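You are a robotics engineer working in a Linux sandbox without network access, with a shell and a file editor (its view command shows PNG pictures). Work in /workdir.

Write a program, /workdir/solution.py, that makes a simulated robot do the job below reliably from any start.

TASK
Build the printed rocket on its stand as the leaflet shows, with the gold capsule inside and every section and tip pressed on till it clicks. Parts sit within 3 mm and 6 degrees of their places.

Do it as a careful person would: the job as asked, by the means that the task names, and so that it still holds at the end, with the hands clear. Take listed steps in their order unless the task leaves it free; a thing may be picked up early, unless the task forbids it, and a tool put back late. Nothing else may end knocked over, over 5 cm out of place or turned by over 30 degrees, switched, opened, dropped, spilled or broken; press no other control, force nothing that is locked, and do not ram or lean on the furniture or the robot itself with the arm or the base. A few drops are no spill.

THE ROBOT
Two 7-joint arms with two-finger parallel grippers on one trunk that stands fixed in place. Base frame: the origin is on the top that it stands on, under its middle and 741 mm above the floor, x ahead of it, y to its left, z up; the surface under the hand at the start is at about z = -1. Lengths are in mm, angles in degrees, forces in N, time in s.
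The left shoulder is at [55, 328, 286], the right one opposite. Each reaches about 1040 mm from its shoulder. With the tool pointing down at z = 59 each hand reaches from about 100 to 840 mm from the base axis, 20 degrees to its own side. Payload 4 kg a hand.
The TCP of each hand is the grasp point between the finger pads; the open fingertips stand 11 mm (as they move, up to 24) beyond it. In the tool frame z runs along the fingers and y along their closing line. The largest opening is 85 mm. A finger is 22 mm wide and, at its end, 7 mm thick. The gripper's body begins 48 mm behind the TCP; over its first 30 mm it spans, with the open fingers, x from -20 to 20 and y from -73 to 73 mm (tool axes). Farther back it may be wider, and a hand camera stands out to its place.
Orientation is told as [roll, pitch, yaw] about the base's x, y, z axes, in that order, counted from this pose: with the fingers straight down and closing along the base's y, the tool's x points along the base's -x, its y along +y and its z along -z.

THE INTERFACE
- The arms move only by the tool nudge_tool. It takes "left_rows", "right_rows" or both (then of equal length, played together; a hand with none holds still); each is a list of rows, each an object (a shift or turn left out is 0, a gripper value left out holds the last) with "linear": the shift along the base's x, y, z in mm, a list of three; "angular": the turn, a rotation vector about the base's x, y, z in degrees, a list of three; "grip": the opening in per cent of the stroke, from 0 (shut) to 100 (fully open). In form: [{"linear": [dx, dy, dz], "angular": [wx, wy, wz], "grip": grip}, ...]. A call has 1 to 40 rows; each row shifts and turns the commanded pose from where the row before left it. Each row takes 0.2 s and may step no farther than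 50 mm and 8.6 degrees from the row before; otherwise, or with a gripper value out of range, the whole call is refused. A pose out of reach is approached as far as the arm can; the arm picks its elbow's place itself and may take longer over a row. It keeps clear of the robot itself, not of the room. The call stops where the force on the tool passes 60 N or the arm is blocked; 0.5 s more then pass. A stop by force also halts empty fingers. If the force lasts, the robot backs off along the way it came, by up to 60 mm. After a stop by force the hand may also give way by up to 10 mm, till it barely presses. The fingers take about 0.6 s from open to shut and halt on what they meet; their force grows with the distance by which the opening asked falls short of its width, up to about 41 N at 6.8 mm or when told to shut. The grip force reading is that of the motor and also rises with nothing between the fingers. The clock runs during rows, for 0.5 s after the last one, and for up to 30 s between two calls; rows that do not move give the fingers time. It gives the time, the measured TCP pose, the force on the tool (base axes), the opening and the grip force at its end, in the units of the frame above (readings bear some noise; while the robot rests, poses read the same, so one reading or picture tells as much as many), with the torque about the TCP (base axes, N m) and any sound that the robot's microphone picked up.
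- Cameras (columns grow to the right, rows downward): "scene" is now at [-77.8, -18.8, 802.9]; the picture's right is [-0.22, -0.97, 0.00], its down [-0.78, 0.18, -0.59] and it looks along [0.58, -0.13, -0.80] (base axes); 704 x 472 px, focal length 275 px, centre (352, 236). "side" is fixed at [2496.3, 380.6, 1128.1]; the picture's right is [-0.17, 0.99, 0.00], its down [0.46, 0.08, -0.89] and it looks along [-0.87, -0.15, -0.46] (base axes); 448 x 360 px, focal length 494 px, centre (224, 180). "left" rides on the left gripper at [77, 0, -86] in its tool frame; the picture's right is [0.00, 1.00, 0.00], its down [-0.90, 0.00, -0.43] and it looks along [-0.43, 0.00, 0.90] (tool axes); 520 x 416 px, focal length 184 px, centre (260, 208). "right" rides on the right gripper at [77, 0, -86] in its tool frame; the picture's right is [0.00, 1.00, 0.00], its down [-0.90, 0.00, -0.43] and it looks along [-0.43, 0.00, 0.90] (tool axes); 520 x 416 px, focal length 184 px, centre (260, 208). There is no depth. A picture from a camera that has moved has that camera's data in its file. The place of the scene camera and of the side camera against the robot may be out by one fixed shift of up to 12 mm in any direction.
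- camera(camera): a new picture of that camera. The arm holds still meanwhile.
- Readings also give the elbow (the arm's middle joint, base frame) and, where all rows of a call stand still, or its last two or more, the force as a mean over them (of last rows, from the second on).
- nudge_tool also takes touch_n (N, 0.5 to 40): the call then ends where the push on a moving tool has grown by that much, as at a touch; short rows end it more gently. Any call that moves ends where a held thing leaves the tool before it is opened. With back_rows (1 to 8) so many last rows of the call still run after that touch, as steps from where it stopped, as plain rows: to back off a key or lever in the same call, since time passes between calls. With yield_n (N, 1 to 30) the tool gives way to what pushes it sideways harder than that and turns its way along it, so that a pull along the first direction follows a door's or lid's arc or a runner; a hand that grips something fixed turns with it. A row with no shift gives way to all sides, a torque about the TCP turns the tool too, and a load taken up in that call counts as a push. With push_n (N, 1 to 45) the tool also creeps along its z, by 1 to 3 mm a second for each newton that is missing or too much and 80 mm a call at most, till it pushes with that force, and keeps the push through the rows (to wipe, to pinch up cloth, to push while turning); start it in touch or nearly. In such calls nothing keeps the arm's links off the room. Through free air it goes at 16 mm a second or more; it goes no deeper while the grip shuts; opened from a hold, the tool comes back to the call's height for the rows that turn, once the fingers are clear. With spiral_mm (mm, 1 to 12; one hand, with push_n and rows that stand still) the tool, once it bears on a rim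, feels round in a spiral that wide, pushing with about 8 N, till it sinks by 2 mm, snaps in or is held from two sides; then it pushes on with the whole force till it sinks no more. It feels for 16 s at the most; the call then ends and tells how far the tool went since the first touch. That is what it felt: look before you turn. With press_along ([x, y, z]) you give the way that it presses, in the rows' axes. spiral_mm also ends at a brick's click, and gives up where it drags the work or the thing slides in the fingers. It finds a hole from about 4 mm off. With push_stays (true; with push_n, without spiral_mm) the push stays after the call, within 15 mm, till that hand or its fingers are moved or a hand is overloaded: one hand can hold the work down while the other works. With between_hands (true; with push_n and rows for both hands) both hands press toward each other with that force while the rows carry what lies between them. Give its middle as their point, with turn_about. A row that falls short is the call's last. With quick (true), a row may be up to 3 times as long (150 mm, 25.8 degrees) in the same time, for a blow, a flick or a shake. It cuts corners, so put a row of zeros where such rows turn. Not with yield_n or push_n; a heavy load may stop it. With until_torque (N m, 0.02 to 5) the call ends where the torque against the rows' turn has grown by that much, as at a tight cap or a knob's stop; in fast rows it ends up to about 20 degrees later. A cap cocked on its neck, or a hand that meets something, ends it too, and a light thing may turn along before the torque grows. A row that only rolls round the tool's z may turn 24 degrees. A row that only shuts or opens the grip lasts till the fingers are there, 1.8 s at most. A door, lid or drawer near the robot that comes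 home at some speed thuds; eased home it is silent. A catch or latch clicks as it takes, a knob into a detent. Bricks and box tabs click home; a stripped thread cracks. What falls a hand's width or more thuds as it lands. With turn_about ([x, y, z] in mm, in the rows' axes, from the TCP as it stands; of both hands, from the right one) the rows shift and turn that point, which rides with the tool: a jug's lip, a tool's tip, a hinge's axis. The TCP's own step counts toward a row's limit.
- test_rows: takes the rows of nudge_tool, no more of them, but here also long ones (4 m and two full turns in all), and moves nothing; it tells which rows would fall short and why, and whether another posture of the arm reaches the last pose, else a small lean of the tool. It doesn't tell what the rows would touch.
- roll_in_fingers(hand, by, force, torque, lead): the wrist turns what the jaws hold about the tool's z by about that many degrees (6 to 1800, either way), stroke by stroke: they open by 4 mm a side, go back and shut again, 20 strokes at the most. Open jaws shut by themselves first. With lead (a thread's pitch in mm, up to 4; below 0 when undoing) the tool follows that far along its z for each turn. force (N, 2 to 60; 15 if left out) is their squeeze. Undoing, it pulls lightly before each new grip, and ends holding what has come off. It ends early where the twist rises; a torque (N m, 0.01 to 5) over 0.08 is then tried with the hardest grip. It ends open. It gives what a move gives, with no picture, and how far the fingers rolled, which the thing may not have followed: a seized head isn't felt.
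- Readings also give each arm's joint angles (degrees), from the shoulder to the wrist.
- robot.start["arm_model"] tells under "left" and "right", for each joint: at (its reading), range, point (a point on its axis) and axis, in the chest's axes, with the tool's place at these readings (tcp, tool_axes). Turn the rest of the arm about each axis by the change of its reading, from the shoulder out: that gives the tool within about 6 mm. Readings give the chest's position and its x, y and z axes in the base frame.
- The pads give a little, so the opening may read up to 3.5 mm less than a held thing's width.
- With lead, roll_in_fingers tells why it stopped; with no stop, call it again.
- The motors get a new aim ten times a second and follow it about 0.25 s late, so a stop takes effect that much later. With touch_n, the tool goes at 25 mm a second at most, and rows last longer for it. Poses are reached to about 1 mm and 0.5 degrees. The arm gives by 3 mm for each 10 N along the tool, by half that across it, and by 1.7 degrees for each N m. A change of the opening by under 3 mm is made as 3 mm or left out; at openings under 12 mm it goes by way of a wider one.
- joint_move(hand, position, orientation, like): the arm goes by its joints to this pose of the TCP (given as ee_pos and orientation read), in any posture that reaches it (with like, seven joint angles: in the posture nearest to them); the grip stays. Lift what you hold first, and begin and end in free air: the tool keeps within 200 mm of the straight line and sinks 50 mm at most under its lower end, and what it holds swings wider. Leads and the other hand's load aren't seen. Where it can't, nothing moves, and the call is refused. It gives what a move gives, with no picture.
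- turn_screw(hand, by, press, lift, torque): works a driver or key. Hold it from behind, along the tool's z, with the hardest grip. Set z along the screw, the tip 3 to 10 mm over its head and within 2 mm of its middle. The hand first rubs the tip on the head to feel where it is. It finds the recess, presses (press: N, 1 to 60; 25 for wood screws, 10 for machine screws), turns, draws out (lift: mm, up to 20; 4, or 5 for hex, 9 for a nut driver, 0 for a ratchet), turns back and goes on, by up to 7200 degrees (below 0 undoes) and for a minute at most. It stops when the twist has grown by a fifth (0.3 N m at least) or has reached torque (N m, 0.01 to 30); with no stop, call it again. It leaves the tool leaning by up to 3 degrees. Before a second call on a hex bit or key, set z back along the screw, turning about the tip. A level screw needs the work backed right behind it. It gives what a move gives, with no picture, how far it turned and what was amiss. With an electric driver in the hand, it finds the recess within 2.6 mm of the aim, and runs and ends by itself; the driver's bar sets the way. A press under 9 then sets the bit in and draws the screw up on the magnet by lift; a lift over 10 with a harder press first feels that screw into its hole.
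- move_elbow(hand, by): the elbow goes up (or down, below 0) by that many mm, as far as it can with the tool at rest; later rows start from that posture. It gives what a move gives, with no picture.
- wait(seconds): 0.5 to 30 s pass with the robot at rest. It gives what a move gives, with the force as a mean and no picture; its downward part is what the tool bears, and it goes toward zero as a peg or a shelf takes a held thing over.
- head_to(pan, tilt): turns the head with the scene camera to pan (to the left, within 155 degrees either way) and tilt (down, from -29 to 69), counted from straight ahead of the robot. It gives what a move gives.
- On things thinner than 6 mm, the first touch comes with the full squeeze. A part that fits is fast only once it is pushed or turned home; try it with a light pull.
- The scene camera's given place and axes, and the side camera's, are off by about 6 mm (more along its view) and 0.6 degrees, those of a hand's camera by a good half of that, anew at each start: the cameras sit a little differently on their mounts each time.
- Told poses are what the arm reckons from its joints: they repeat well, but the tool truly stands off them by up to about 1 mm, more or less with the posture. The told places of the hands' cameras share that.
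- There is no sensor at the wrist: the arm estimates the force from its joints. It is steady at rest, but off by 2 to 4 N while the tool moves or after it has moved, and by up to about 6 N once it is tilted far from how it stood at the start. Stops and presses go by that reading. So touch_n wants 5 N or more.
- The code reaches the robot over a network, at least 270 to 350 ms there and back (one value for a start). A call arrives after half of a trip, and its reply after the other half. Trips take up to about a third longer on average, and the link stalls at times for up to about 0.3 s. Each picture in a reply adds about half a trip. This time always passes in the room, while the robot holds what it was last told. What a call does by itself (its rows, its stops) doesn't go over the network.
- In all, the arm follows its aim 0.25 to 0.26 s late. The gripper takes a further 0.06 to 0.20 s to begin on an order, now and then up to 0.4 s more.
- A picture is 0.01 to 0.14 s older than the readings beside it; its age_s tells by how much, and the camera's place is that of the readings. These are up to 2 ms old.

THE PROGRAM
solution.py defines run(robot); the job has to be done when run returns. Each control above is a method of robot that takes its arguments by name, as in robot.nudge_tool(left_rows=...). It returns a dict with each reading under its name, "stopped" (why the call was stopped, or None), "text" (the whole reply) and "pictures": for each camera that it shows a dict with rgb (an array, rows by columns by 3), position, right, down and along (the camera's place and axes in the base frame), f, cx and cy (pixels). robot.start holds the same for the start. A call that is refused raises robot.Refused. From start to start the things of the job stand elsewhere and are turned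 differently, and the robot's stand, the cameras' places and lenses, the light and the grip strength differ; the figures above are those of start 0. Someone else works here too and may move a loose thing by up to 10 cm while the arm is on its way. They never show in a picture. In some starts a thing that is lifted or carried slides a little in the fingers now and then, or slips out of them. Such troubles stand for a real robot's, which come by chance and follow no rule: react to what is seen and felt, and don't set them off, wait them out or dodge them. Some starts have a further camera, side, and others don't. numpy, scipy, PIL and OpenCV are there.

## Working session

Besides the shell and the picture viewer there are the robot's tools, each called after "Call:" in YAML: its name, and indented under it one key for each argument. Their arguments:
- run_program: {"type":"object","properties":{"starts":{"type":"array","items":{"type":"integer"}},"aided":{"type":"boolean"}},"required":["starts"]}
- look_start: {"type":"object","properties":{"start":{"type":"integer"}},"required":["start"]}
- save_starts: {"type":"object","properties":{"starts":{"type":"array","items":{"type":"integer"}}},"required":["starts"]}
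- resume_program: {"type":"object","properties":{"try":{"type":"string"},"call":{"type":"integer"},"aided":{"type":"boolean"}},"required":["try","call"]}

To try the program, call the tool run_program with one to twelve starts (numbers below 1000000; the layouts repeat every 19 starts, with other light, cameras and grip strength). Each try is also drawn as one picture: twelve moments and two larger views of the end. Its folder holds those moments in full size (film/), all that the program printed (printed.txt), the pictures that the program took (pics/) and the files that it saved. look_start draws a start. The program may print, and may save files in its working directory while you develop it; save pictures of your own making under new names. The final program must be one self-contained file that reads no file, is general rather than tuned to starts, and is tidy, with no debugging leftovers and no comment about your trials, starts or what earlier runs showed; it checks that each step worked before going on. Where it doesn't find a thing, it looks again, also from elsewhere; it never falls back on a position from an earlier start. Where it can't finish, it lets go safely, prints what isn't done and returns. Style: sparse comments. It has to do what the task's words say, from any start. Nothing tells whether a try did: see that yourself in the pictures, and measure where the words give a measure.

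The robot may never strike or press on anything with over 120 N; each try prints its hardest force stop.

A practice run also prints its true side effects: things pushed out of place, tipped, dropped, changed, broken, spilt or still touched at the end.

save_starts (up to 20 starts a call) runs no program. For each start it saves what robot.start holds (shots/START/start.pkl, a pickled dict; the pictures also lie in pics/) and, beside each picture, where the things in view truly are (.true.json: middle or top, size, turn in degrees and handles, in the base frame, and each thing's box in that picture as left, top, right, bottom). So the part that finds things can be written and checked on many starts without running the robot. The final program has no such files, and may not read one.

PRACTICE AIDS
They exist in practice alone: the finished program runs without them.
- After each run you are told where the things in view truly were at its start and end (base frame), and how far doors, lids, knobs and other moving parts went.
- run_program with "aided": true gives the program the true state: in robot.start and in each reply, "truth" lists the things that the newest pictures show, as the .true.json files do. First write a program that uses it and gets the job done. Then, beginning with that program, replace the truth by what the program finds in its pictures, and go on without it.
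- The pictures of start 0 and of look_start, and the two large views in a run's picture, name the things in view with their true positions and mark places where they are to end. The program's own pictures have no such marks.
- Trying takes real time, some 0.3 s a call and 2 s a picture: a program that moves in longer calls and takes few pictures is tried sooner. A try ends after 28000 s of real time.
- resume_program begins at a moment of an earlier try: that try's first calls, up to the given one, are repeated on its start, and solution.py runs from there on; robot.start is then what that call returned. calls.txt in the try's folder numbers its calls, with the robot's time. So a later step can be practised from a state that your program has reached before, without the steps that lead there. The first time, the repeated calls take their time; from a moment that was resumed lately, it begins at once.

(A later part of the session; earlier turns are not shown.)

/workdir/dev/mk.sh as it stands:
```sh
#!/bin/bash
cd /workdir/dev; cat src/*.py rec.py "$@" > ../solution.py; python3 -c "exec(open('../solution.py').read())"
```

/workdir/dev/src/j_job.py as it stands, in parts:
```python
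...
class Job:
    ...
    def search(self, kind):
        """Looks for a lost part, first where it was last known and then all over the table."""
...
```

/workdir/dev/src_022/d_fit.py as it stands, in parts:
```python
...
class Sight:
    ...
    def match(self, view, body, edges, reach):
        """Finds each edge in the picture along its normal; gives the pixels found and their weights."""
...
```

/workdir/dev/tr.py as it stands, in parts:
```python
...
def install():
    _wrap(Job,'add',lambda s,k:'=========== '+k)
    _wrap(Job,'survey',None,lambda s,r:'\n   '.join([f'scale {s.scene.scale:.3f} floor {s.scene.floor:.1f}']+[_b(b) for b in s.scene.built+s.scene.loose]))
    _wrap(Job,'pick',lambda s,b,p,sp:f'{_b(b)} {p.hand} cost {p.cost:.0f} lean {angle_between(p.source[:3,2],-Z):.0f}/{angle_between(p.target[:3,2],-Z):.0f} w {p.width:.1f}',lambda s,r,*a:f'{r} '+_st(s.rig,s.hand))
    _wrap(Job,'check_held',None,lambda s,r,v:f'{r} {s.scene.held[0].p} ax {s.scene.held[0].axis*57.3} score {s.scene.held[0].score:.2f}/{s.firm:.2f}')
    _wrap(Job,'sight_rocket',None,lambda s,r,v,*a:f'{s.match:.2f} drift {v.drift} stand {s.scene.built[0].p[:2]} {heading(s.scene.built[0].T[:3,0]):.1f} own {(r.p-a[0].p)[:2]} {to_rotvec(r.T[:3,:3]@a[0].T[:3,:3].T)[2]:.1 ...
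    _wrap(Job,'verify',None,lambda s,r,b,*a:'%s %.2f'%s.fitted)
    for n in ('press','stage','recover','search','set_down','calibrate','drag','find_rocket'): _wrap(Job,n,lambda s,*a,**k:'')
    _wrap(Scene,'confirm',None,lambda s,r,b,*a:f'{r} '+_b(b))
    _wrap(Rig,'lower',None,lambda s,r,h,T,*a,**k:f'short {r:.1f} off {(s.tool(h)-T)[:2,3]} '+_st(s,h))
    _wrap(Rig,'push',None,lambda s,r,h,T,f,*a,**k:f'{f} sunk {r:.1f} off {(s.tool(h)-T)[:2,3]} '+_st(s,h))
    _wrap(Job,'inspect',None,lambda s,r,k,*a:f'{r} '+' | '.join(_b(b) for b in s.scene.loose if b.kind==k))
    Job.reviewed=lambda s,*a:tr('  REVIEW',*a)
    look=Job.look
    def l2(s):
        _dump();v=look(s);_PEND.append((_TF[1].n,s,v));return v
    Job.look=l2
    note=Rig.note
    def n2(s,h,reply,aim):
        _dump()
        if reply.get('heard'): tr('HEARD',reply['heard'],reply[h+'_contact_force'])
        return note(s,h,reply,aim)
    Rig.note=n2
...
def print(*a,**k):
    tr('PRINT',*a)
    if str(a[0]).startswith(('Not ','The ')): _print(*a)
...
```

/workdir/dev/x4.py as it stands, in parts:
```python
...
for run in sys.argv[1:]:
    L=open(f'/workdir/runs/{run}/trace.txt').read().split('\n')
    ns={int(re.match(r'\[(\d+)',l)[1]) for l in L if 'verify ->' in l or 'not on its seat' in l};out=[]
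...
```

```bash
cd /workdir/dev && ./mk.sh tr.py && cat > sm.sh <<'EOF'
#!/bin/bash
# sm.sh RUNPREFIX : compact summary
for d in /workdir/runs/$1*; do echo "== $(basename $d)"; python3 - $d <<'PY'
import sys,re
out=[]
for l in open(sys.argv[1]+'/trace.txt'):
    m=re.match(r'\[(\d+)\]\s+(\w+) ?(.*)',l)
    if not m:
        if 'Error' in l or 'File' in l: out.append('\n'+l.strip())
        continue
    n,k,r=m.groups()
    if k=='add': out.append(f'|{n}:'+r.split()[-1][:3])
    elif k=='pick' and not r.startswith('->'): out.append(('L' if ' left ' in r else 'R')+re.search(r'lean (\S+)',r)[1])
    elif k=='pick' and 'False' in r: out.append('REPLAN')
    elif k in('stage','drag','search','press','find_rocket'): out.append(k)
    elif k=='push': out.append('p%s/%s'%re.match(r'-> (\d+) sunk (\S+)',r).groups())
    elif k=='HEARD': out.append('*'+r.split()[0].replace('snap','')+'%.0f'%float(r.split()[-1][:-1]))
    elif k=='PRINT': out.append(f'<{n} {r}>')
    elif k=='TRUTH': out.append(f'<{n} T {r[9:]}>')
    elif k=='check_held' and 'True' in r: out.append('SLID')
    elif k=='verify' and float(r.split('] ')[1].split()[0])<0.55: out.append('v'+r[2:])
    elif k=='sight_rocket' and float(r.split()[1])<0.47: out.append(f'match{n}:'+r.split()[1])
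    elif k=='REVIEW':
        v=[float(x) for x in re.findall(r'-?\d+\.?\d*',r)]
        if v[4]>0 and (sum(x*x for x in v[:3])>4 or v[3]>3 or v[5]<.42): out.append(f'<R {r}>')
print(' '.join(out))
PY
done
EOF
chmod +x sm.sh; ./sm.sh 022_start2
```

```text
== 022_start2
|27:tai R0/0 REPLAN |33:tai search R8/8 |62:fin R15/15 |82:fin R7/7 |103:fin R15/15 |123:fin R0/0 |143:col R8/7 *16 p20/1.3 |167:boo R30/30 |189:boo R45/45 |210:tip R59/55 p12/2.1 press *20 p44/4.2 |252:tip stage R1/1 REPLAN |255:tip stage R1/1 |280:tip R59/55 p12/1.6 press *14 p44/4.0 |318:tan R23/22 p20/0.1 press *38 p44/1.1 |358:ban R0/0 p20/0.1 press *34 p44/1.3 |397:cab R0/0 REPLAN |403:cab search R0/0 p20/0.0 press *33 p44/1.3 |451:cap R0/0 |472:nos stage R20/13 |489:nos R39/52 REPLAN |493:nos R57/60 p20/0.0 press *21 p44/-0.1 <559 The rocket is built.>
```

Call:
run_program:
  starts: [0,4,6,7]
  aided: true

```text
start 0: the program ran to its end; ended at 1178 s after 605 calls; force stops 0; side effects: none; picture: runs/032_start0/film.png
truly, at the start (base frame, mm): rocket stand middle [695.0, 85.0, 19.0], turned 10.0 degrees; tail section middle [522.0, -209.0, 30.0], turned -65.0 degrees; fin middle [230.0, -78.0, 27.0], turned -16.0 degrees; fin middle [240.0, -41.0, 27.0], turned -16.0 degrees; fin middle [251.0, -4.0, 27.0], turned -16.0 degrees; fin middle [261.0, 34.0, 27.0], turned -16.0 degrees; capsule middle [674.0, -162.0, 12.0], turned 90.0 degrees; booster middle [626.0, -226.0, 36.0], turned 107.0 degrees; booster middle [781.0, -78.0, 36.0], turned 169.0 degrees; collar middle [351.0, 100.0, 10.0], turned -167.0 degrees; tank section middle [599.0, -101.0, 23.0], turned 53.0 degrees; band middle [849.0, 145.0, 10.0], turned 7.0 degrees; cabin section middle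 [947.0, 133.0, 17.0], turned -56.0 degrees; nose cone middle [530.0, 30.0, 21.0], turned 5.0 degrees; booster tip middle [477.0, -127.0, 9.0], turned 41.0 degrees; booster tip middle [379.0, -140.0, 9.0], turned -89.0 degrees
truly, at the end (base frame, mm): rocket stand middle [696.0, 85.0, 19.0], turned 10.0 degrees; tail section middle [696.0, 85.0, 54.0], turned -170.0 degrees; fin middle [657.0, 79.0, 52.0], turned -170.0 degrees; fin middle [703.0, 46.0, 52.0], turned -80.0 degrees; fin middle [690.0, 124.0, 52.0], turned 100.0 degrees; fin middle [735.0, 92.0, 52.0], turned 10.0 degrees; booster middle [672.0, 51.0, 60.0], turned 148.0 degrees; booster middle [720.0, 119.0, 60.0], turned -167.0 degrees; collar middle [696.0, 85.0, 88.0], turned 52.0 degrees; tank section middle [696.0, 85.0, 115.0], turned 62.0 degrees; band middle [696.0, 85.0, 141.0], turned 33.0 degrees; cabin section middle [696.0, 85.0, 163.0], turned -32.0 degrees; nose cone middle [696.0, 85.0, 203.0], turned 85.0 degrees; booster tip middle [720.0, 119.0, 104.0], turned -45.0 degrees; booster tip middle [672.0, 51.0, 104.0], turned -150.0 degrees; leaflet middle [473.0, 279.0, 135.0], turned 3.0 degrees
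The rocket is built.

start 4: the program ran to its end; ended at 960 s after 502 calls; force stops 0; side effects: none; picture: runs/032_start4/film.png
truly, at the start (base frame, mm): rocket stand middle [613.0, 149.0, 19.0], turned 3.0 degrees; tail section middle [454.0, -46.0, 30.0], turned -54.0 degrees; fin middle [304.0, -131.0, 26.0], turned 13.0 degrees; fin middle [296.0, -94.0, 26.0], turned 13.0 degrees; fin middle [287.0, -57.0, 26.0], turned 13.0 degrees; fin middle [279.0, -20.0, 26.0], turned 13.0 degrees; capsule middle [577.0, -74.0, 12.0], turned -33.0 degrees; booster middle [808.0, 295.0, 36.0], turned -105.0 degrees; booster middle [728.0, 69.0, 36.0], turned -90.0 degrees; collar middle [403.0, 176.0, 10.0], turned 176.0 degrees; tank section middle [488.0, 194.0, 23.0], turned -74.0 degrees; band middle [792.0, 73.0, 10.0], turned -29.0 degrees; cabin section middle [726.0, -35.0, 17.0], turned -119.0 degrees; nose cone middle [746.0, 141.0, 21.0], turned -85.0 degrees; booster tip middle [460.0, -112.0, 9.0], turned 61.0 degrees; booster tip middle [458.0, 58.0, 9.0], turned -110.0 degrees
truly, at the end (base frame, mm): rocket stand middle [614.0, 150.0, 19.0], turned 3.0 degrees; tail section middle [614.0, 150.0, 53.0], turned -87.0 degrees; fin middle [616.0, 111.0, 51.0], turned -87.0 degrees; fin middle [575.0, 148.0, 51.0], turned -177.0 degrees; fin middle [612.0, 188.0, 51.0], turned 93.0 degrees; fin middle [653.0, 152.0, 51.0], turned 3.0 degrees; booster middle [641.0, 180.0, 59.0], turned -116.0 degrees; booster middle [587.0, 119.0, 59.0], turned -72.0 degrees; collar middle [614.0, 150.0, 86.0], turned 119.0 degrees; tank section middle [614.0, 150.0, 112.0], turned -40.0 degrees; band middle [614.0, 150.0, 138.0],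 turned -27.0 degrees; cabin section middle [614.0, 150.0, 159.0], turned -132.0 degrees; nose cone middle [614.0, 150.0, 198.0], turned -134.0 degrees; booster tip middle [587.0, 119.0, 102.0], turned -120.0 degrees; booster tip middle [641.0, 180.0, 102.0], turned -134.0 degrees; leaflet middle [533.0, 374.0, 133.0], turned -2.0 degrees
The rocket is built.

start 6: the program ran to its end; ended at 1182 s after 606 calls; force stops 0; side effects: none; picture: runs/032_start6/film.png
truly, at the start (base frame, mm): rocket stand middle [568.0, -46.0, 16.0], turned -123.0 degrees; tail section middle [239.0, 112.0, 26.0], turned -14.0 degrees; fin middle [258.0, -84.0, 23.0], turned 2.0 degrees; fin middle [257.0, -47.0, 23.0], turned 2.0 degrees; fin middle [256.0, -10.0, 23.0], turned 2.0 degrees; fin middle [254.0, 27.0, 23.0], turned 2.0 degrees; capsule middle [705.0, -133.0, 9.0], turned -14.0 degrees; booster middle [503.0, -201.0, 31.0], turned -154.0 degrees; booster middle [826.0, -87.0, 31.0], turned -62.0 degrees; collar middle [408.0, -86.0, 7.0], turned -164.0 degrees; tank section middle [426.0, -172.0, 19.0], turned -144.0 degrees; band middle [892.0, -132.0, 7.0], turned 61.0 degrees; cabin section middle [707.0, -212.0, 14.0], turned -166.0 degrees; nose cone middle [704.0, 7.0, 17.0], turned 83.0 degrees; booster tip middle [581.0, 65.0, 6.0], turned -108.0 degrees; booster tip middle [448.0, 57.0, 6.0], turned 162.0 degrees
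truly, at the end (base frame, mm): rocket stand middle [568.0, -45.0, 16.0], turned -123.0 degrees; tail section middle [569.0, -45.0, 48.0], turned -33.0 degrees; fin middle [600.0, -65.0, 46.0], turned -33.0 degrees; fin middle [588.0, -14.0, 46.0], turned 57.0 degrees; fin middle [549.0, -76.0, 46.0], turned -123.0 degrees; fin middle [538.0, -25.0, 46.0], turned 147.0 degrees; booster middle [577.0, -83.0, 53.0], turned -172.0 degrees; booster middle [560.0, -8.0, 53.0], turned -124.0 degrees; collar middle [569.0, -45.0, 79.0], turned 163.0 degrees; tank section middle [569.0, -45.0, 104.0], turned -147.0 degrees; band middle [569.0, -45.0, 129.0], turned 58.0 degrees; cabin section middle [569.0, -45.0, 149.0], turned -139.0 degrees; nose cone middle [569.0, -45.0, 186.0], turned -168.0 degrees; booster tip middle [577.0, -83.0, 94.0], turned -133.0 degrees; booster tip middle [560.0, -8.0, 94.0], turned 153.0 degrees; leaflet middle [559.0, 259.0, 124.0], turned 10.0 degrees
The rocket is built.

start 7: the program ran to its end; ended at 1034 s after 522 calls; force stops 0; side effects: none; picture: runs/032_start7/film.png
truly, at the start (base frame, mm): rocket stand middle [420.0, 75.0, 14.0], turned 174.0 degrees; tail section middle [93.0, -39.0, 23.0], turned 146.0 degrees; fin middle [262.0, -54.0, 20.0], turned -15.0 degrees; fin middle [273.0, -16.0, 20.0], turned -15.0 degrees; fin middle [283.0, 23.0, 20.0], turned -15.0 degrees; fin middle [293.0, 62.0, 20.0], turned -15.0 degrees; capsule middle [510.0, -40.0, 7.0], turned 90.0 degrees; booster middle [660.0, 200.0, 28.0], turned 98.0 degrees; booster middle [738.0, 104.0, 28.0], turned -25.0 degrees; collar middle [527.0, -99.0, 6.0], turned -54.0 degrees; tank section middle [629.0, -18.0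, 16.0], turned 112.0 degrees; band middle [649.0, 98.0, 6.0], turned -67.0 degrees; cabin section middle [588.0, -172.0, 12.0], turned 144.0 degrees; nose cone middle [809.0, -30.0, 15.0], turned 61.0 degrees; booster tip middle [447.0, -66.0, 5.0], turned -45.0 degrees; booster tip middle [484.0, -176.0, 5.0], turned -56.0 degrees
truly, at the end (base frame, mm): rocket stand middle [420.0, 76.0, 14.0], turned 175.0 degrees; tail section middle [420.0, 76.0, 44.0], turned 84.0 degrees; fin middle [417.0, 41.0, 42.0], turned -96.0 degrees; fin middle [455.0, 73.0, 42.0], turned -6.0 degrees; fin middle [386.0, 79.0, 42.0], turned 174.0 degrees; fin middle [424.0, 110.0, 42.0], turned 84.0 degrees; capsule middle [421.0, 76.0, 158.0], turned 118.0 degrees; booster middle [448.0, 99.0, 49.0], turned -26.0 degrees; booster middle [393.0, 52.0, 49.0], turned -16.0 degrees; collar middle [420.0, 76.0, 74.0], turned -14.0 degrees; tank section middle [420.0, 76.0, 97.0], turned 137.0 degrees; band middle [420.0, 76.0, 120.0], turned -72.0 degrees; cabin section middle [420.0, 76.0, 139.0], turned -176.0 degrees; nose cone middle [420.0, 76.0, 174.0], turned 74.0 degrees; booster tip middle [448.0, 99.0, 87.0], turned -139.0 degrees; booster tip middle [393.0, 52.0, 87.0], turned -174.0 degrees
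The rocket is built.
```

```bash
cd /workdir && cp -r dev/src dev/src_032 && dev/sm.sh 032; wc -l dev/src/*.py; cat dev/mk.sh; ls
```

```text
== 032_start0
|28:tai R15/15 |49:fin R15/15 |71:fin R30/30 <86 T [ 0.7 -1.2  0.9] tilt 0/0 fin> |92:fin L7/7 |127:fin R22/22 <149 fin: the fin is not on its seat> |150:fin search |162:col R15/15 p20/-0.1 press *17 p44/1.1 |202:boo R15/15 |222:boo R23/22 |243:tip R61/55 p14/0.4 p15/0.2 p16/-0.1 p17/0.9 *25 p36/5.0 |308:tip stage R1/1 |328:tip stage R39/53 SLID <338 T [ 4.7 -3.4  1.6] tilt 103/114 booster tip> <342 T [-0.3  0.8  4.5] tilt 22/33 booster tip> |346:tip R25/25 p14/1.6 *27 p36/6.6 |389:tan R15/15 p20/0.0 press *34 p44/1.3 |434:ban L23/22 p20/0.0 press *31 p44/1.1 |481:cab L38/37 p20/0.2 press *32 p44/1.2 |524:cap L23/22 |545:nos L32/60 p20/0.3 press *32 p44/0.8 <R nose [-0.1  0.9  1.8] 0.4 seen 233 score 0.84> <605 The rocket is built.>
== 032_start4
|26:tai R15/15 |46:fin R15/15 |67:fin R15/15 |89:fin L8/7 |124:fin L0/0 |144:col L0/0 p20/0.0 press *26 p44/1.3 |186:boo L15/15 |206:boo L23/22 |227:tip L59/55 p14/1.1 *22 p36/4.9 |261:tip R59/55 p14/3.2 *15 p36/3.0 |297:tan R15/15 p20/0.0 press *21 p44/1.2 |338:ban R30/30 p20/0.2 press *25 p44/1.7 |380:cab search R15/15 p20/-0.1 press *31 p44/1.4 |439:cap R15/15 |460:nos R43/60 <470 T [ 0.9 -0.2  1.4] tilt 92/92 nose cone> *16 p20/1.3 <500 The rocket is built.>
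== 032_start6
|29:tai R0/0 |50:fin R15/15 REPLAN |53:fin R7/7 |84:fin R0/0 |106:fin R8/7 <119 T [-1.4  1.2 -0.4] tilt 0/0 fin> <121 T [-1.5  0.7  0.1] tilt 0/0 fin> |128:fin R7/8 <142 T [-0.6  0.9 -1.2] tilt 1/1 fin> |147:col R0/0 p20/0.0 v [0.3 0.1 1.3] 0.54 press *25 p44/1.4 |189:boo R8/8 |209:boo R23/22 |234:tip stage R1/1 <248 T [-0.3  1.4  0.9] tilt 114/114 booster tip> |252:tip L61/55 p14/2.1 *16 p36/3.5 |299:tip stage L4/4 |316:tip R61/55 <331 T [-1.4 -0.5  0.9] tilt 114/115 booster tip> <338 T [-2.1  0.9  0.6] tilt 0/1 booster tip> <340 T [-2.1  0.9  0.3] tilt 0/1 booster tip> p14/0.9 *20 p36/4.4 |355:tan R0/0 p20/0.0 press *25 p44/1.4 |398:ban R30/30 p20/0.0 press *31 p44/1.2 |442:cab R0/0 p20/0.1 v [ 0.2 -0.2  1. ] 0.54 press *29 p44/1.3 |484:cap R0/0 |505:nos stage R5/5 SLID |524:nos R32/60 p16/0.8 <560 T [ 0.5 -2.1 -1.6] tilt 0/4 nose cone> p20/0.3 press *38 p44/1.5 <605 The rocket is built.>
== 032_start7
|29:tai R23/23 REPLAN |35:tai R22/23 |71:fin R0/0 |91:fin R0/0 |111:fin R0/0 |133:fin R0/0 |154:col R0/0 p20/0.1 press *23 p44/1.1 |195:boo R22/22 |215:boo L8/8 |251:tip R54/60 p14/0.3 p15/1.0 *20 p36/4.4 |298:tip R59/55 p14/1.9 *13 p36/3.1 |330:tan R0/0 *21 p20/1.2 |356:ban R7/7 *17 p20/1.3 |380:cab R0/0 p20/0.0 press *38 p44/1.2 |424:cap R0/0 |447:nos stage R20/13 |463:nos R47/45 SLID <474 T [ 0.3  0.7 -0.5] tilt 110/113 nose cone> <478 T [ 0.6 -0.  -0.9] tilt 0/3 nose cone> <480 T [ 0.7  0.2 -0.7] tilt 0/3 nose cone> p20/0.3 press *33 p44/1.8 <522 The rocket is built.>
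   84 dev/src/a_base.py
   80 dev/src/b_shape.py
   69 dev/src/c_parts.py
  211 dev/src/d_fit.py
   72 dev/src/e_arm.py
   67 dev/src/f_space.py
  228 dev/src/g_rig.py
  265 dev/src/h_scene.py
  141 dev/src/i_plan.py
  637 dev/src/j_job.py
 1854 total
#!/bin/bash
cd /workdir/dev; cat src/*.py rec.py "$@" > ../solution.py; python3 -c "exec(open('../solution.py').read())"
dev
pics
runs
shots
solution.py
start0
```

```bash
cd /workdir/dev && cat src/a_base.py src/b_shape.py src/c_parts.py src/d_fit.py
```

```text
"""Builds the model rocket on its stand. Lengths are in mm, angles in degrees, forces in N."""
import collections
import functools
import itertools
import warnings

import cv2
import numpy as np
from scipy import ndimage
from scipy.sparse.csgraph import dijkstra
from scipy.spatial import ConvexHull, cKDTree
from scipy.spatial.transform import Rotation

warnings.filterwarnings("ignore", message="Gimbal lock")

X, Y, Z = np.eye(3)
HANDS = ("right", "left")
TOOL_DOWN = np.diag([-1.0, 1.0, -1.0])


class Failed(Exception):
    """A step that could not be done."""


def unit(v):
    v = np.asarray(v, float)
    return v / np.maximum(np.linalg.norm(v, axis=-1, keepdims=True), 1e-12)


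def norm(v):
    return np.linalg.norm(v, axis=-1)


def lattice(*axes):
    return np.array(list(itertools.product(*axes)), float)


def wrap(angle, period=360.0):
    return (angle + period / 2) % period - period / 2


def rot(axis, degrees):
    x, y, z = axis
    k = np.array([[0, -z, y], [z, 0, -x], [-y, x, 0.0]])
    a = np.radians(degrees)[..., None, None]
    return np.eye(3) + np.sin(a) * k + (1 - np.cos(a)) * (k @ k)


def from_rotvec(v):
    return Rotation.from_rotvec(v, degrees=True).as_matrix()


def to_rotvec(R):
    return Rotation.from_matrix(R).as_rotvec(degrees=True)


def angle_between(a, b):
    return np.degrees(np.arccos(np.clip(np.sum(unit(a) * unit(b), -1), -1, 1)))


def heading(v):
    return np.degrees(np.arctan2(v[1], v[0]))


def pose(p=(0, 0, 0), R=np.eye(3)):
    T = np.eye(4)
    T[:3, :3], T[:3, 3] = R, p
    return T


def inv(T):
    return pose(-T[:3, :3].T @ T[:3, 3], T[:3, :3].T)


def apply(T, points):
    return np.asarray(points, float) @ T[:3, :3].T + T[:3, 3]


def shifted(T, d):
    return pose(T[:3, 3] + d, T[:3, :3])


def turned(axis, degrees):
    return pose(R=rot(axis, degrees))


# ---------------------------------------------------------------- shapes

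def box(x, y, z):
    return [(a, b, c) for a in x for b in y for c in z]


def segment(a, b, spacing=1.5):
    a, b = np.array(a, float), np.array(b, float)
    n = max(2, int(norm(b - a) / spacing + 0.37))
    t = np.linspace(0, 1, 2 * n + 1)[1::2, None]
    return a + t * (b - a), np.tile(unit(b - a), (n, 1))


def ring(r, z, x=0.0, y=0.0):
    a = np.linspace(0, 2 * np.pi, int(np.clip(3 * r + 0.37, 20, 120)), endpoint=False)
    c, s = np.cos(a), np.sin(a)
    return np.stack([x + r * c, y + r * s, z + 0 * a], 1), np.stack([-s, c, 0 * a], 1)


class Shape:
    """A union of lathed bodies (x, y, [(radius, height), ...]) and convex blocks, with further drawn edges."""

    def __init__(self, lathes=(), blocks=(), marks=()):
        self.lathes = [(np.array([x, y, 0.0]), np.array(p, float)) for x, y, p in lathes]
        self.hulls = [ConvexHull(np.array(b, float)) for b in blocks]
        edges, self.pieces, self.flanks = list(marks), [h.points for h in self.hulls], []
        for c, p in self.lathes:
            way = unit(np.diff(np.vstack([(0, p[0, 1]), p, (0, p[-1, 1])]), axis=0))
            edges += [ring(r, z, *c[:2]) for (r, z), a, b in zip(p, way, way[1:]) if a @ b < 0.9 and r > 2]
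            steps = [i + 1 for i in range(len(p) - 1) if p[i, 1] == p[i + 1, 1]]
            for part in np.split(p, steps):
                self.pieces.append(np.vstack([ring(1, 0)[0] * r + c + z * Z for r, z in part]))
                self.pieces[-1] = np.vstack([self.pieces[-1]] + [ring(r, z, *c[:2])[0] for r, z in part if r > 8])
                for a, b in zip(part, part[1:]):
                    if b[1] - a[1] > 1.6:
                        q, t = segment((a[0], 0, a[1]), (b[0], 0, b[1]))
                        self.flanks.append(np.column_stack([np.tile(c[:2], (len(q), 1)), q[:, ::2], t[:, 0] / t[:, 2]]))
        for h in self.hulls:
            for i, (tri, near) in enumerate(zip(h.simplices, h.neighbors)):
                edges += [segment(*h.points[np.delete(tri, k)]) for k, j in enumerate(near)
                          if j > i and h.equations[i, :3] @ h.equations[j, :3] < 0.95]
        self.points, self.tangents = (np.vstack(e) for e in zip(*edges))
        self.planes = [np.unique(h.equations.round(5), axis=0) for h in self.hulls]
        self.corners = np.vstack(self.pieces)
        self.low, self.high = self.corners.min(0), self.corners.max(0)
        self.middle, self.radius = (self.low + self.high) / 2, norm(self.high - self.low) / 2

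    def edges(self, eye):
        """Edge points and their tangents, with the outline of the round flanks as seen from eye."""
        points, tangents = [self.points], [self.tangents]
        if self.flanks:
            x, y, r, z, slope = np.vstack(self.flanks).T
            c = (r + slope * (eye[2] - z)) / np.maximum(np.hypot(eye[0] - x, eye[1] - y), 1e-6)
            for side in (1, -1):
                a = np.arctan2(eye[1] - y, eye[0] - x) + side * np.arccos(np.clip(c, -1, 1))
                points.append(np.stack([x + r * np.cos(a), y + r * np.sin(a), z], 1)[abs(c) < 1])
                tangents.append(unit(np.stack([slope * np.cos(a), slope * np.sin(a), 1 + 0 * a], 1))[abs(c) < 1])
        return np.vstack(points), np.vstack(tangents)

    def inside(self, q, depth):
        hit = np.zeros(len(q), bool)
        for c, p in self.lathes:
            r = np.minimum(*(np.interp(q[:, 2] + d, p[:, 1], p[:, 0], 0, 0) for d in (depth, -depth)))
            hit |= np.hypot(q[:, 0] - c[0], q[:, 1] - c[1]) < r - depth
        for e in self.planes:
            hit |= (q @ e[:, :3].T + e[:, 3]).max(1) < -depth
        return hit

    def hides(self, points, eye, depth=0.25):
        way = unit(eye - points)
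        with np.errstate(divide="ignore", invalid="ignore"):
            t = np.sort([(self.low + min(depth, 0) - points) / way, (self.high - min(depth, 0) - points) / way], 0)
        a, b = np.maximum(np.nanmax(t[0], 1), 0.8), np.minimum(np.nanmin(t[1], 1), norm(eye - points))
        hidden = a < b
        t = a[hidden, None] + (b - a)[hidden, None] * np.linspace(0, 1, 28) ** 1.6
        q = points[hidden, None] + way[hidden, None] * t[..., None]
        hidden[hidden] = self.inside(q.reshape(-1, 3), depth).reshape(t.shape).any(1)
        return hidden


def section(height, radius=22, peg=11, peg_height=8, bevel=0.7, marks=()):
    top = height + peg_height
    return Shape([(0, 0, [(radius - bevel, 0), (radius, bevel), (radius, height - bevel), (radius - bevel, height),
                          (peg, height), (peg, top - 1.2), (peg - 1.2, top)])],
                 marks=[ring(peg + 1, 0), *marks])


def cone(shank, height, radii, hole):
    return Shape([(0, 0, [(radii[0], 0), *zip(radii, np.linspace(shank, height, len(radii)))])], marks=[ring(hole, 0)])


def slot_edges():
    path = np.array([(21.9, 0, 6), (21.9, 2.3, 6), (21.9, 2.3, 50), (17.8, 2.3, 50), (17.8, 4.3, 50), (13.2, 4.3, 50),
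                     (13.2, 0, 50)])
    paths = [path * (1, side, 1) @ rot(Z, turn).T for turn in (0, 90, 180, 270) for side in (1, -1)]
    return [segment(a, b, 1.2) for p in paths for a, b in zip(p, p[1:])]


PIN = 38.5 / 2 ** 0.5
SHAPES = {
    "stand": Shape([(0, 0, [(62, 1), (62, 9.8), (60, 12), (18, 12), (18, 20.9), (16.9, 22)]),
                    *[(k, k, [(9, 12), (9, 21), (8, 22), (5, 22), (5, 37), (4, 38)]) for k in (PIN, -PIN)]],
                   [box((-8, 8), (-8, 8), (22, 34.4)) + box((-6.4, 6.4), (-6.4, 6.4), (36,))]),
    "tail": section(50, bevel=0.01, marks=slot_edges()),
    "fin": Shape(blocks=[box((0, 4), (-4, 4), (0, 43.5)),
                         box((4, 46.5), (-2, 2), (0, 20)) + box((4, 20.5), (-2, 2), (43.5,))]),
    "collar": section(13),
    "booster": section(62, 11, 6, 7, 0.4),
    "tip": cone(7, 27.3, [11, 10.85, 10.3, 9.1, 7.1, 4.4, 0.8], 7),
    "tank": section(36),
    "band": section(13),
    "cabin": section(26, marks=[ring(7.7, 34)]),
    "capsule": Shape([(0, 0, [(6.35, 0), (7.15, 0.8), (7.15, 19), (3.8, 24)])]),
    "nose": cone(14, 55.7, [22, 21.7, 20.1, 17.2, 13.2, 7.8, 1.2], 12),
}
COLOURS = {"stand": "dark", "nose": "red", "fin": "red", "tank": "blue", "booster": "orange", "tip": "green",
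           "band": "yellow", "capsule": "gold", "collar": "dark", "tail": "white", "cabin": "white"}
COUNTS = {**dict.fromkeys(COLOURS, 1), "fin": 4, "booster": 2, "tip": 2}
RESTS = {**{kind: [rot(Y, tilt) for tilt in (0, 90, 180)] for kind in COLOURS},
         "stand": [np.eye(3)], "capsule": [np.eye(3), rot(Y, 90)], "tip": [rot(Y, 114), np.eye(3)],
         "nose": [rot(Y, 92), np.eye(3)], "fin": [np.eye(3), rot(Y, -90), *(rot(Y, 2.7) @ rot(X, a) for a in (90, -90))]}
# Per part: the top of the flank that can be held, and how much of that flank has to stay free to seat it.
FLANKS = {"tail": (50, 26), "collar": (13, 1.5), "tank": (36, 10), "band": (13, 1.5), "cabin": (26, 4),
          "booster": (62, 48), "capsule": (19, 10), "tip": (11, -0.5), "nose": (22, 1.5), "fin": (43.5, 17)}
RACK_HEIGHT = 4.2
RACK = Shape(blocks=[box((-5, 53), (-21, 21), (-4, 0.5)), box((7, 44), (-7, 7), (0, 10))])
SLOPE = rot(Y, -60) @ X
LEAFLET = Shape(blocks=[box((-8, 215), (-222, 222), (0,)) + box((152, 165), (-222, 222), (272,))])
MOUNT_SPREAD = [4, 4, 6, 0.4, 0.4, 0.4]
GAMMA = 2.2
CONTRAST = np.array([[0.3, 0.5, 0.2], [0.8, -0.8, 0], [0.35, 0.35, -0.7]])


def fingertip(opening):
    """How far the fingertips stand beyond the TCP."""
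    return np.sqrt(57.15 ** 2 - (opening / 2 - 5.4) ** 2) - 32.5


@functools.lru_cache(None)
def gripper(opening):
    end, blocks = fingertip(opening), [box((-38, 38), (-38, 38), (-130, -75)) + box((-18, 18), (-30, 30), (-48,))]
    for side in (1, -1):
        pad, back, outer, knuckle = side * (opening / 2 + np.array([0, 7, 13, 27]))
        blocks += [box((-11, 11), (pad, back), (end - 38, end)) + box((-9, 9), (outer,), (end - 38, end - 6)),
                   box((-14, 14), (pad + 3 * side, knuckle), (end - 50, end - 38))
                   + box((-20, 20), (8 * side, 68 * side), (-85, -75))]
    return Shape(blocks=blocks)


# ---------------------------------------------------------------- fitting shapes to pictures

class Body:
    """A shape at a pose, in the base frame or, while a hand holds it, in that tool's frame."""

    def __init__(self, kind, T, hand=None):
        self.kind, self.T, self.hand = kind, T, hand
        self.shape = SHAPES[kind] if isinstance(kind, str) else kind
        self.score = self.seen = self.gain = self.quality = 0.0
        self.sure = False

    @property
    def p(self):
        return self.T[:3, 3]

    @property
    def axis(self):
        return self.T[:3, 2]

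    def moved(self, T):
        return Body(self.kind, T, self.hand)


class View:
    def __init__(self, hand, picture, tool, opening):
        self.hand, self.tool, self.opening = hand, tool, round(opening)
        self.f, self.centre = picture["f"], np.array([picture["cx"], picture["cy"]]) - 0.5
        self.rgb = np.ascontiguousarray(picture["rgb"], np.uint8)
        self.size = np.array(self.rgb.shape[1::-1])
        self.drift, self.held = np.zeros(3), []

    def pixels(self, q):
        return self.centre + self.f * q[..., :2] / np.maximum(q[..., 2:], 1e-3)

    def colours(self):
        """Which pixels have each colour, judged against the table around them."""
        hsv = cv2.cvtColor(cv2.GaussianBlur(np.float32(self.rgb / 255), (0, 0), 0.7), cv2.COLOR_RGB2HSV)
        hue, sat, val = wrap(hsv[..., 0] - 120) + 120, hsv[..., 1], hsv[..., 2]
        wood = (hue > 10) & (hue < 62) & (sat > 0.2) & (sat < 0.66) & (val > 0.45)
        table = np.where(wood[..., None], hsv, np.median(hsv[wood], 0) if wood.any() else (0, 0.4, 0.8))[2::4, 2::4]
        table_sat, table_val = (cv2.resize(cv2.medianBlur(np.uint8(255 * table[..., k]), 25), self.size) / 255 for k in (1, 2))
        vivid = sat > table_sat + 0.12
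        return {"red": (hue > -25) & (hue < 14) & (sat > 0.46), "orange": (hue > 13) & (hue < 34) & vivid,
                "gold": (hue > 26) & (hue < 52) & vivid, "yellow": (hue > 30) & (hue < 60) & vivid,
                "green": (hue > 80) & (hue < 175) & (sat > 0.28), "blue": (hue > 190) & (hue < 250) & (sat > 0.26),
                "white": (sat < table_sat - 0.08) & (val > 0.55 * table_val),
                "dark": (sat < 0.33) & (val < np.where(sat < 0.15, 0.7, 0.55) * table_val), "wood": wood}

    def light(self):
        return np.float32(self.rgb / 255) ** GAMMA

    @staticmethod
    def sample(uv, image):
        uv = uv.astype(np.float32)
        return np.maximum(cv2.remap(image, uv[..., 0], uv[..., 1], cv2.INTER_CUBIC, borderMode=cv2.BORDER_REPLICATE), 0)


class Sight:
    """The hand cameras' true mounts and the parts' common scale, and the fits that use and refine them."""

    def __init__(self, mounts):
        self.mounts, self.scale = dict(mounts), 1.0

    def camera(self, view):
        return shifted(view.tool @ self.mounts[view.hand], view.drift)

    def project(self, view, points):
        return view.pixels(apply(inv(self.camera(view)), points))

    def size_of(self, body):
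        return self.scale if isinstance(body.kind, str) else 1.0

    def to_camera(self, view, body):
        """The matrix that takes the shape's own points into the camera's frame."""
        M = inv(self.mounts[view.hand] if body.hand else self.camera(view)) @ body.T
        M[:3, :3] *= self.size_of(body)
        return M

    def mask(self, view, bodies, zoom=1, origin=(0, 0), size=None):
        image = np.zeros((view.size if size is None else size)[::-1] * zoom, np.uint8)
        for body in bodies:
            M = self.to_camera(view, body)
            for piece in body.shape.pieces:
                q = apply(M, piece)
                ahead, behind = q[q[:, 2] > 10, None], q[q[:, 2] <= 10]
                if len(ahead):
                    cuts = ahead + (behind - ahead) * (ahead[..., 2:] - 10) / (ahead - behind)[..., 2:]
                    uv = (view.pixels(np.hstack([ahead, cuts]).reshape(-1, 3)) - origin + 0.5) * zoom - 0.5
                    cv2.fillConvexPoly(image, cv2.convexHull(np.int32(np.clip(uv, -2e4, 2e4) * 16)), 1, shift=4)
        return image

    def visible_edges(self, view, body, others):
        """Visible edge points (shape frame), their picture normals and which of them lie on the outline."""
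        M = self.to_camera(view, body)
        eye = np.linalg.inv(M)[:3, 3]
        points, tangents = body.shape.edges(eye)
        q = apply(M, points)
        uv = view.pixels(q)
        along = view.pixels(q + tangents @ M[:3, :3].T * 0.1) - uv
        keep = (q[:, 2] > 10) & (uv > 4).all(1) & (uv < view.size - 5).all(1) & (norm(along) > 0.02 * view.f / q[:, 2])
        keep[keep] = ~body.shape.hides(points[keep], eye)
        for other in others:
            if other is not body and keep.any() and other.hand in (None, view.hand):
                N = self.to_camera(view, other)
                a, b = apply(M, body.shape.middle), apply(N, other.shape.middle)
                if norm(unit(a) - unit(b)) < 1.3 * (body.shape.radius / norm(a) + other.shape.radius / norm(b)):
                    N = np.linalg.inv(N)
                    exact = other.hand == body.hand and isinstance(other.kind, str)
                    keep[keep] = ~other.shape.hides(apply(N, q[keep]), N[:3, 3], 0.25 if exact else -1.2)
        points, uv, normals = points[keep], uv[keep], unit(along[keep]) @ np.array([[0, 1], [-1, 0]])
        if len(points) < 3:
            return points[:0], normals[:0], np.zeros(0, bool)
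        origin = np.floor(uv.min(0)) - 3
        mask = self.mask(view, [body], 4, origin, np.int32(uv.max(0) - origin + 4))
        plus, minus = (mask[tuple(np.int32((uv + d * normals - origin + 0.5) * 4).T[::-1])] for d in (0.6, -0.6))
        normals[plus > minus] *= -1
        outline = plus != minus
        pairs = cKDTree(uv).query_pairs(3.0, output_type="ndarray")
        i, j = np.vstack([pairs, pairs[:, ::-1]]).T
        gap = abs(np.sum((uv[j] - uv[i]) * normals[i], 1))
        crowded = np.zeros(len(uv), bool)
        crowded[i[(abs(np.sum(normals[i] * normals[j], 1)) > 0.9) & (gap < 2.2) & outline[j]]] = True
        keep = outline | ~crowded
        return points[keep], normals[keep], outline[keep]

    def match(self, view, body, edges, reach):
        """Finds each edge in the picture along its normal; gives the pixels found and their weights."""
        points, normals, outline = edges
        uv = view.pixels(apply(self.to_camera(view, body), points))
        steps = np.arange(-reach - 1.5, reach + 1.6, 0.5)
        line = uv[:, None] + steps[:, None] * normals[:, None]
        side = (normals @ np.array([[0, 1], [-1, 0]]))[:, None]
        profile = sum(view.sample(line + k * side, view.light) for k in (-0.9, 0, 0.9)) / 3
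        strength, shown = (norm(ndimage.gaussian_filter1d((p[:, 2:] - p[:, :-2]) @ CONTRAST.T, 0.8, axis=1))
                           for p in (255 * profile, 255 * profile ** (1 / GAMMA)))
        a, b, c = strength[:, :-2], strength[:, 1:-1], strength[:, 2:]
        at = steps[2:-2] + 0.25 * np.clip((a - c) / np.minimum(a - 2 * b + c, -1e-6), -1, 1)
        peaks = np.where((b >= a) & (b > c), shown[:, 1:-1], 0)
        if COLOURS[body.kind] not in ("white", "dark"):
            own = np.minimum(view.sample(line, np.float32(view.colours[COLOURS[body.kind]])), 1)
            peaks[outline] *= np.minimum((0.5 + 0.75 * own[:, :-4]) * (1 - 0.5 * own[:, 4:]), 1)[outline]
        rows, best = np.arange(len(uv)), np.argmax(peaks * np.exp(-0.5 * (at / (0.8 * reach)) ** 2), 1)
        peak = peaks[rows, best]
        weight = peak ** 2 / (peak ** 2 + 9.0 ** 2) * np.where(outline, 1.0, 0.5)
        return uv + at[rows, best, None] * normals, weight

    def fit(self, pairs, slack, others=(), reaches=(5, 3, 2, 1.5, 1.5), camera=None, scale=0.0, drift=0):
        """Moves bodies onto their edges in the (view, body) pairs.

        slack gives the prior spread of each free body, or tuple of bodies that move as one: three shifts and three turns.
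        camera (six spreads), scale and drift free the mount, the parts' scale and each view's own place.
        """
        views = list(dict.fromkeys(v for v, _ in pairs))
        slack = {key if isinstance(key, tuple) else (key,): spread for key, spread in slack.items()}
        spreads = {**slack, **{v: np.ones(3) * drift for v in views if drift}, "scale": [scale], "swell": [0.08]}
        if camera is not None:
            spreads["camera"] = camera
        ends = np.cumsum([len(s) for s in spreads.values()])
        slot = {key: slice(e - len(s), e) for (key, s), e in zip(spreads.items(), ends)}
        prior = 1 / np.maximum(np.concatenate(list(spreads.values())), 1e-5) ** 2
        total = np.zeros(len(prior))
        for reach in reaches:
            found = []
            for view, body in pairs:
                edges = self.visible_edges(view, body, [*others, Body(gripper(view.opening), np.eye(4), view.hand)])
                if len(edges[0]):
                    found.append((view, body, edges, *self.match(view, body, edges, reach)))
            for _ in range(3):
                H, g, tally = np.diag(prior), -prior * total, {b: np.array([0, 1e-9]) for _, b in pairs}
                for view, body, (points, normals, outline), seen, weight in found:
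                    M = self.to_camera(view, body)
                    q = apply(M, points)
                    miss = np.sum((seen - view.pixels(q)) * normals, 1) - total[slot["swell"]] * outline
                    pull = view.f / q[:, 2:] * np.column_stack([normals, -np.sum(normals * q[:, :2], 1) / q[:, 2]])
                    C = (self.mounts[view.hand] if body.hand else self.camera(view))[:3, :3]
                    J = np.zeros((len(q), len(prior)))
                    for group in slack:
                        if body in group:
                            lever = q - self.to_camera(view, group[0])[:3, 3]
                            J[:, slot[group]] = np.hstack([pull @ C.T, np.radians(np.cross(lever, pull) @ C.T)])
                    if camera is not None:
                        J[:, slot["camera"]] = -np.hstack([pull, np.radians(np.cross(q, pull))])
                    if drift and not body.hand:
                        J[:, slot[view]] = -pull @ C.T
                    if isinstance(body.kind, str):
                        J[:, slot["scale"]] = np.sum((q - M[:3, 3]) * pull, 1, keepdims=True) / self.scale
                    J[:, slot["swell"]] = outline[:, None]
                    w = weight / (1 + (miss / (0.3 * reach)) ** 2) ** 2
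                    H += J.T @ (J * w[:, None]) / 0.6
                    g += J.T @ (w * miss) / 0.6
                    tally[body] += np.sum(weight * np.exp(-0.5 * (miss / 0.6) ** 2)), np.sum(np.where(outline, 1, 0.5))
                step = np.linalg.solve(H, g)
                total += step
                for key, s in slot.items():
                    if isinstance(key, tuple):
                        move = pose(key[0].p + step[s][:3], from_rotvec(step[s][3:])) @ pose(-key[0].p)
                        for body in key:
                            body.T = move @ body.T
                    elif isinstance(key, View):
                        key.drift = key.drift + step[s]
                    elif key == "camera":
                        hand = views[0].hand
                        self.mounts[hand] = self.mounts[hand] @ pose(step[s][:3], from_rotvec(step[s][3:]))
                    elif key == "scale":
                        self.scale += step[s][0]
        for body, (good, count) in tally.items():
            body.score, body.seen = good / count, count
```

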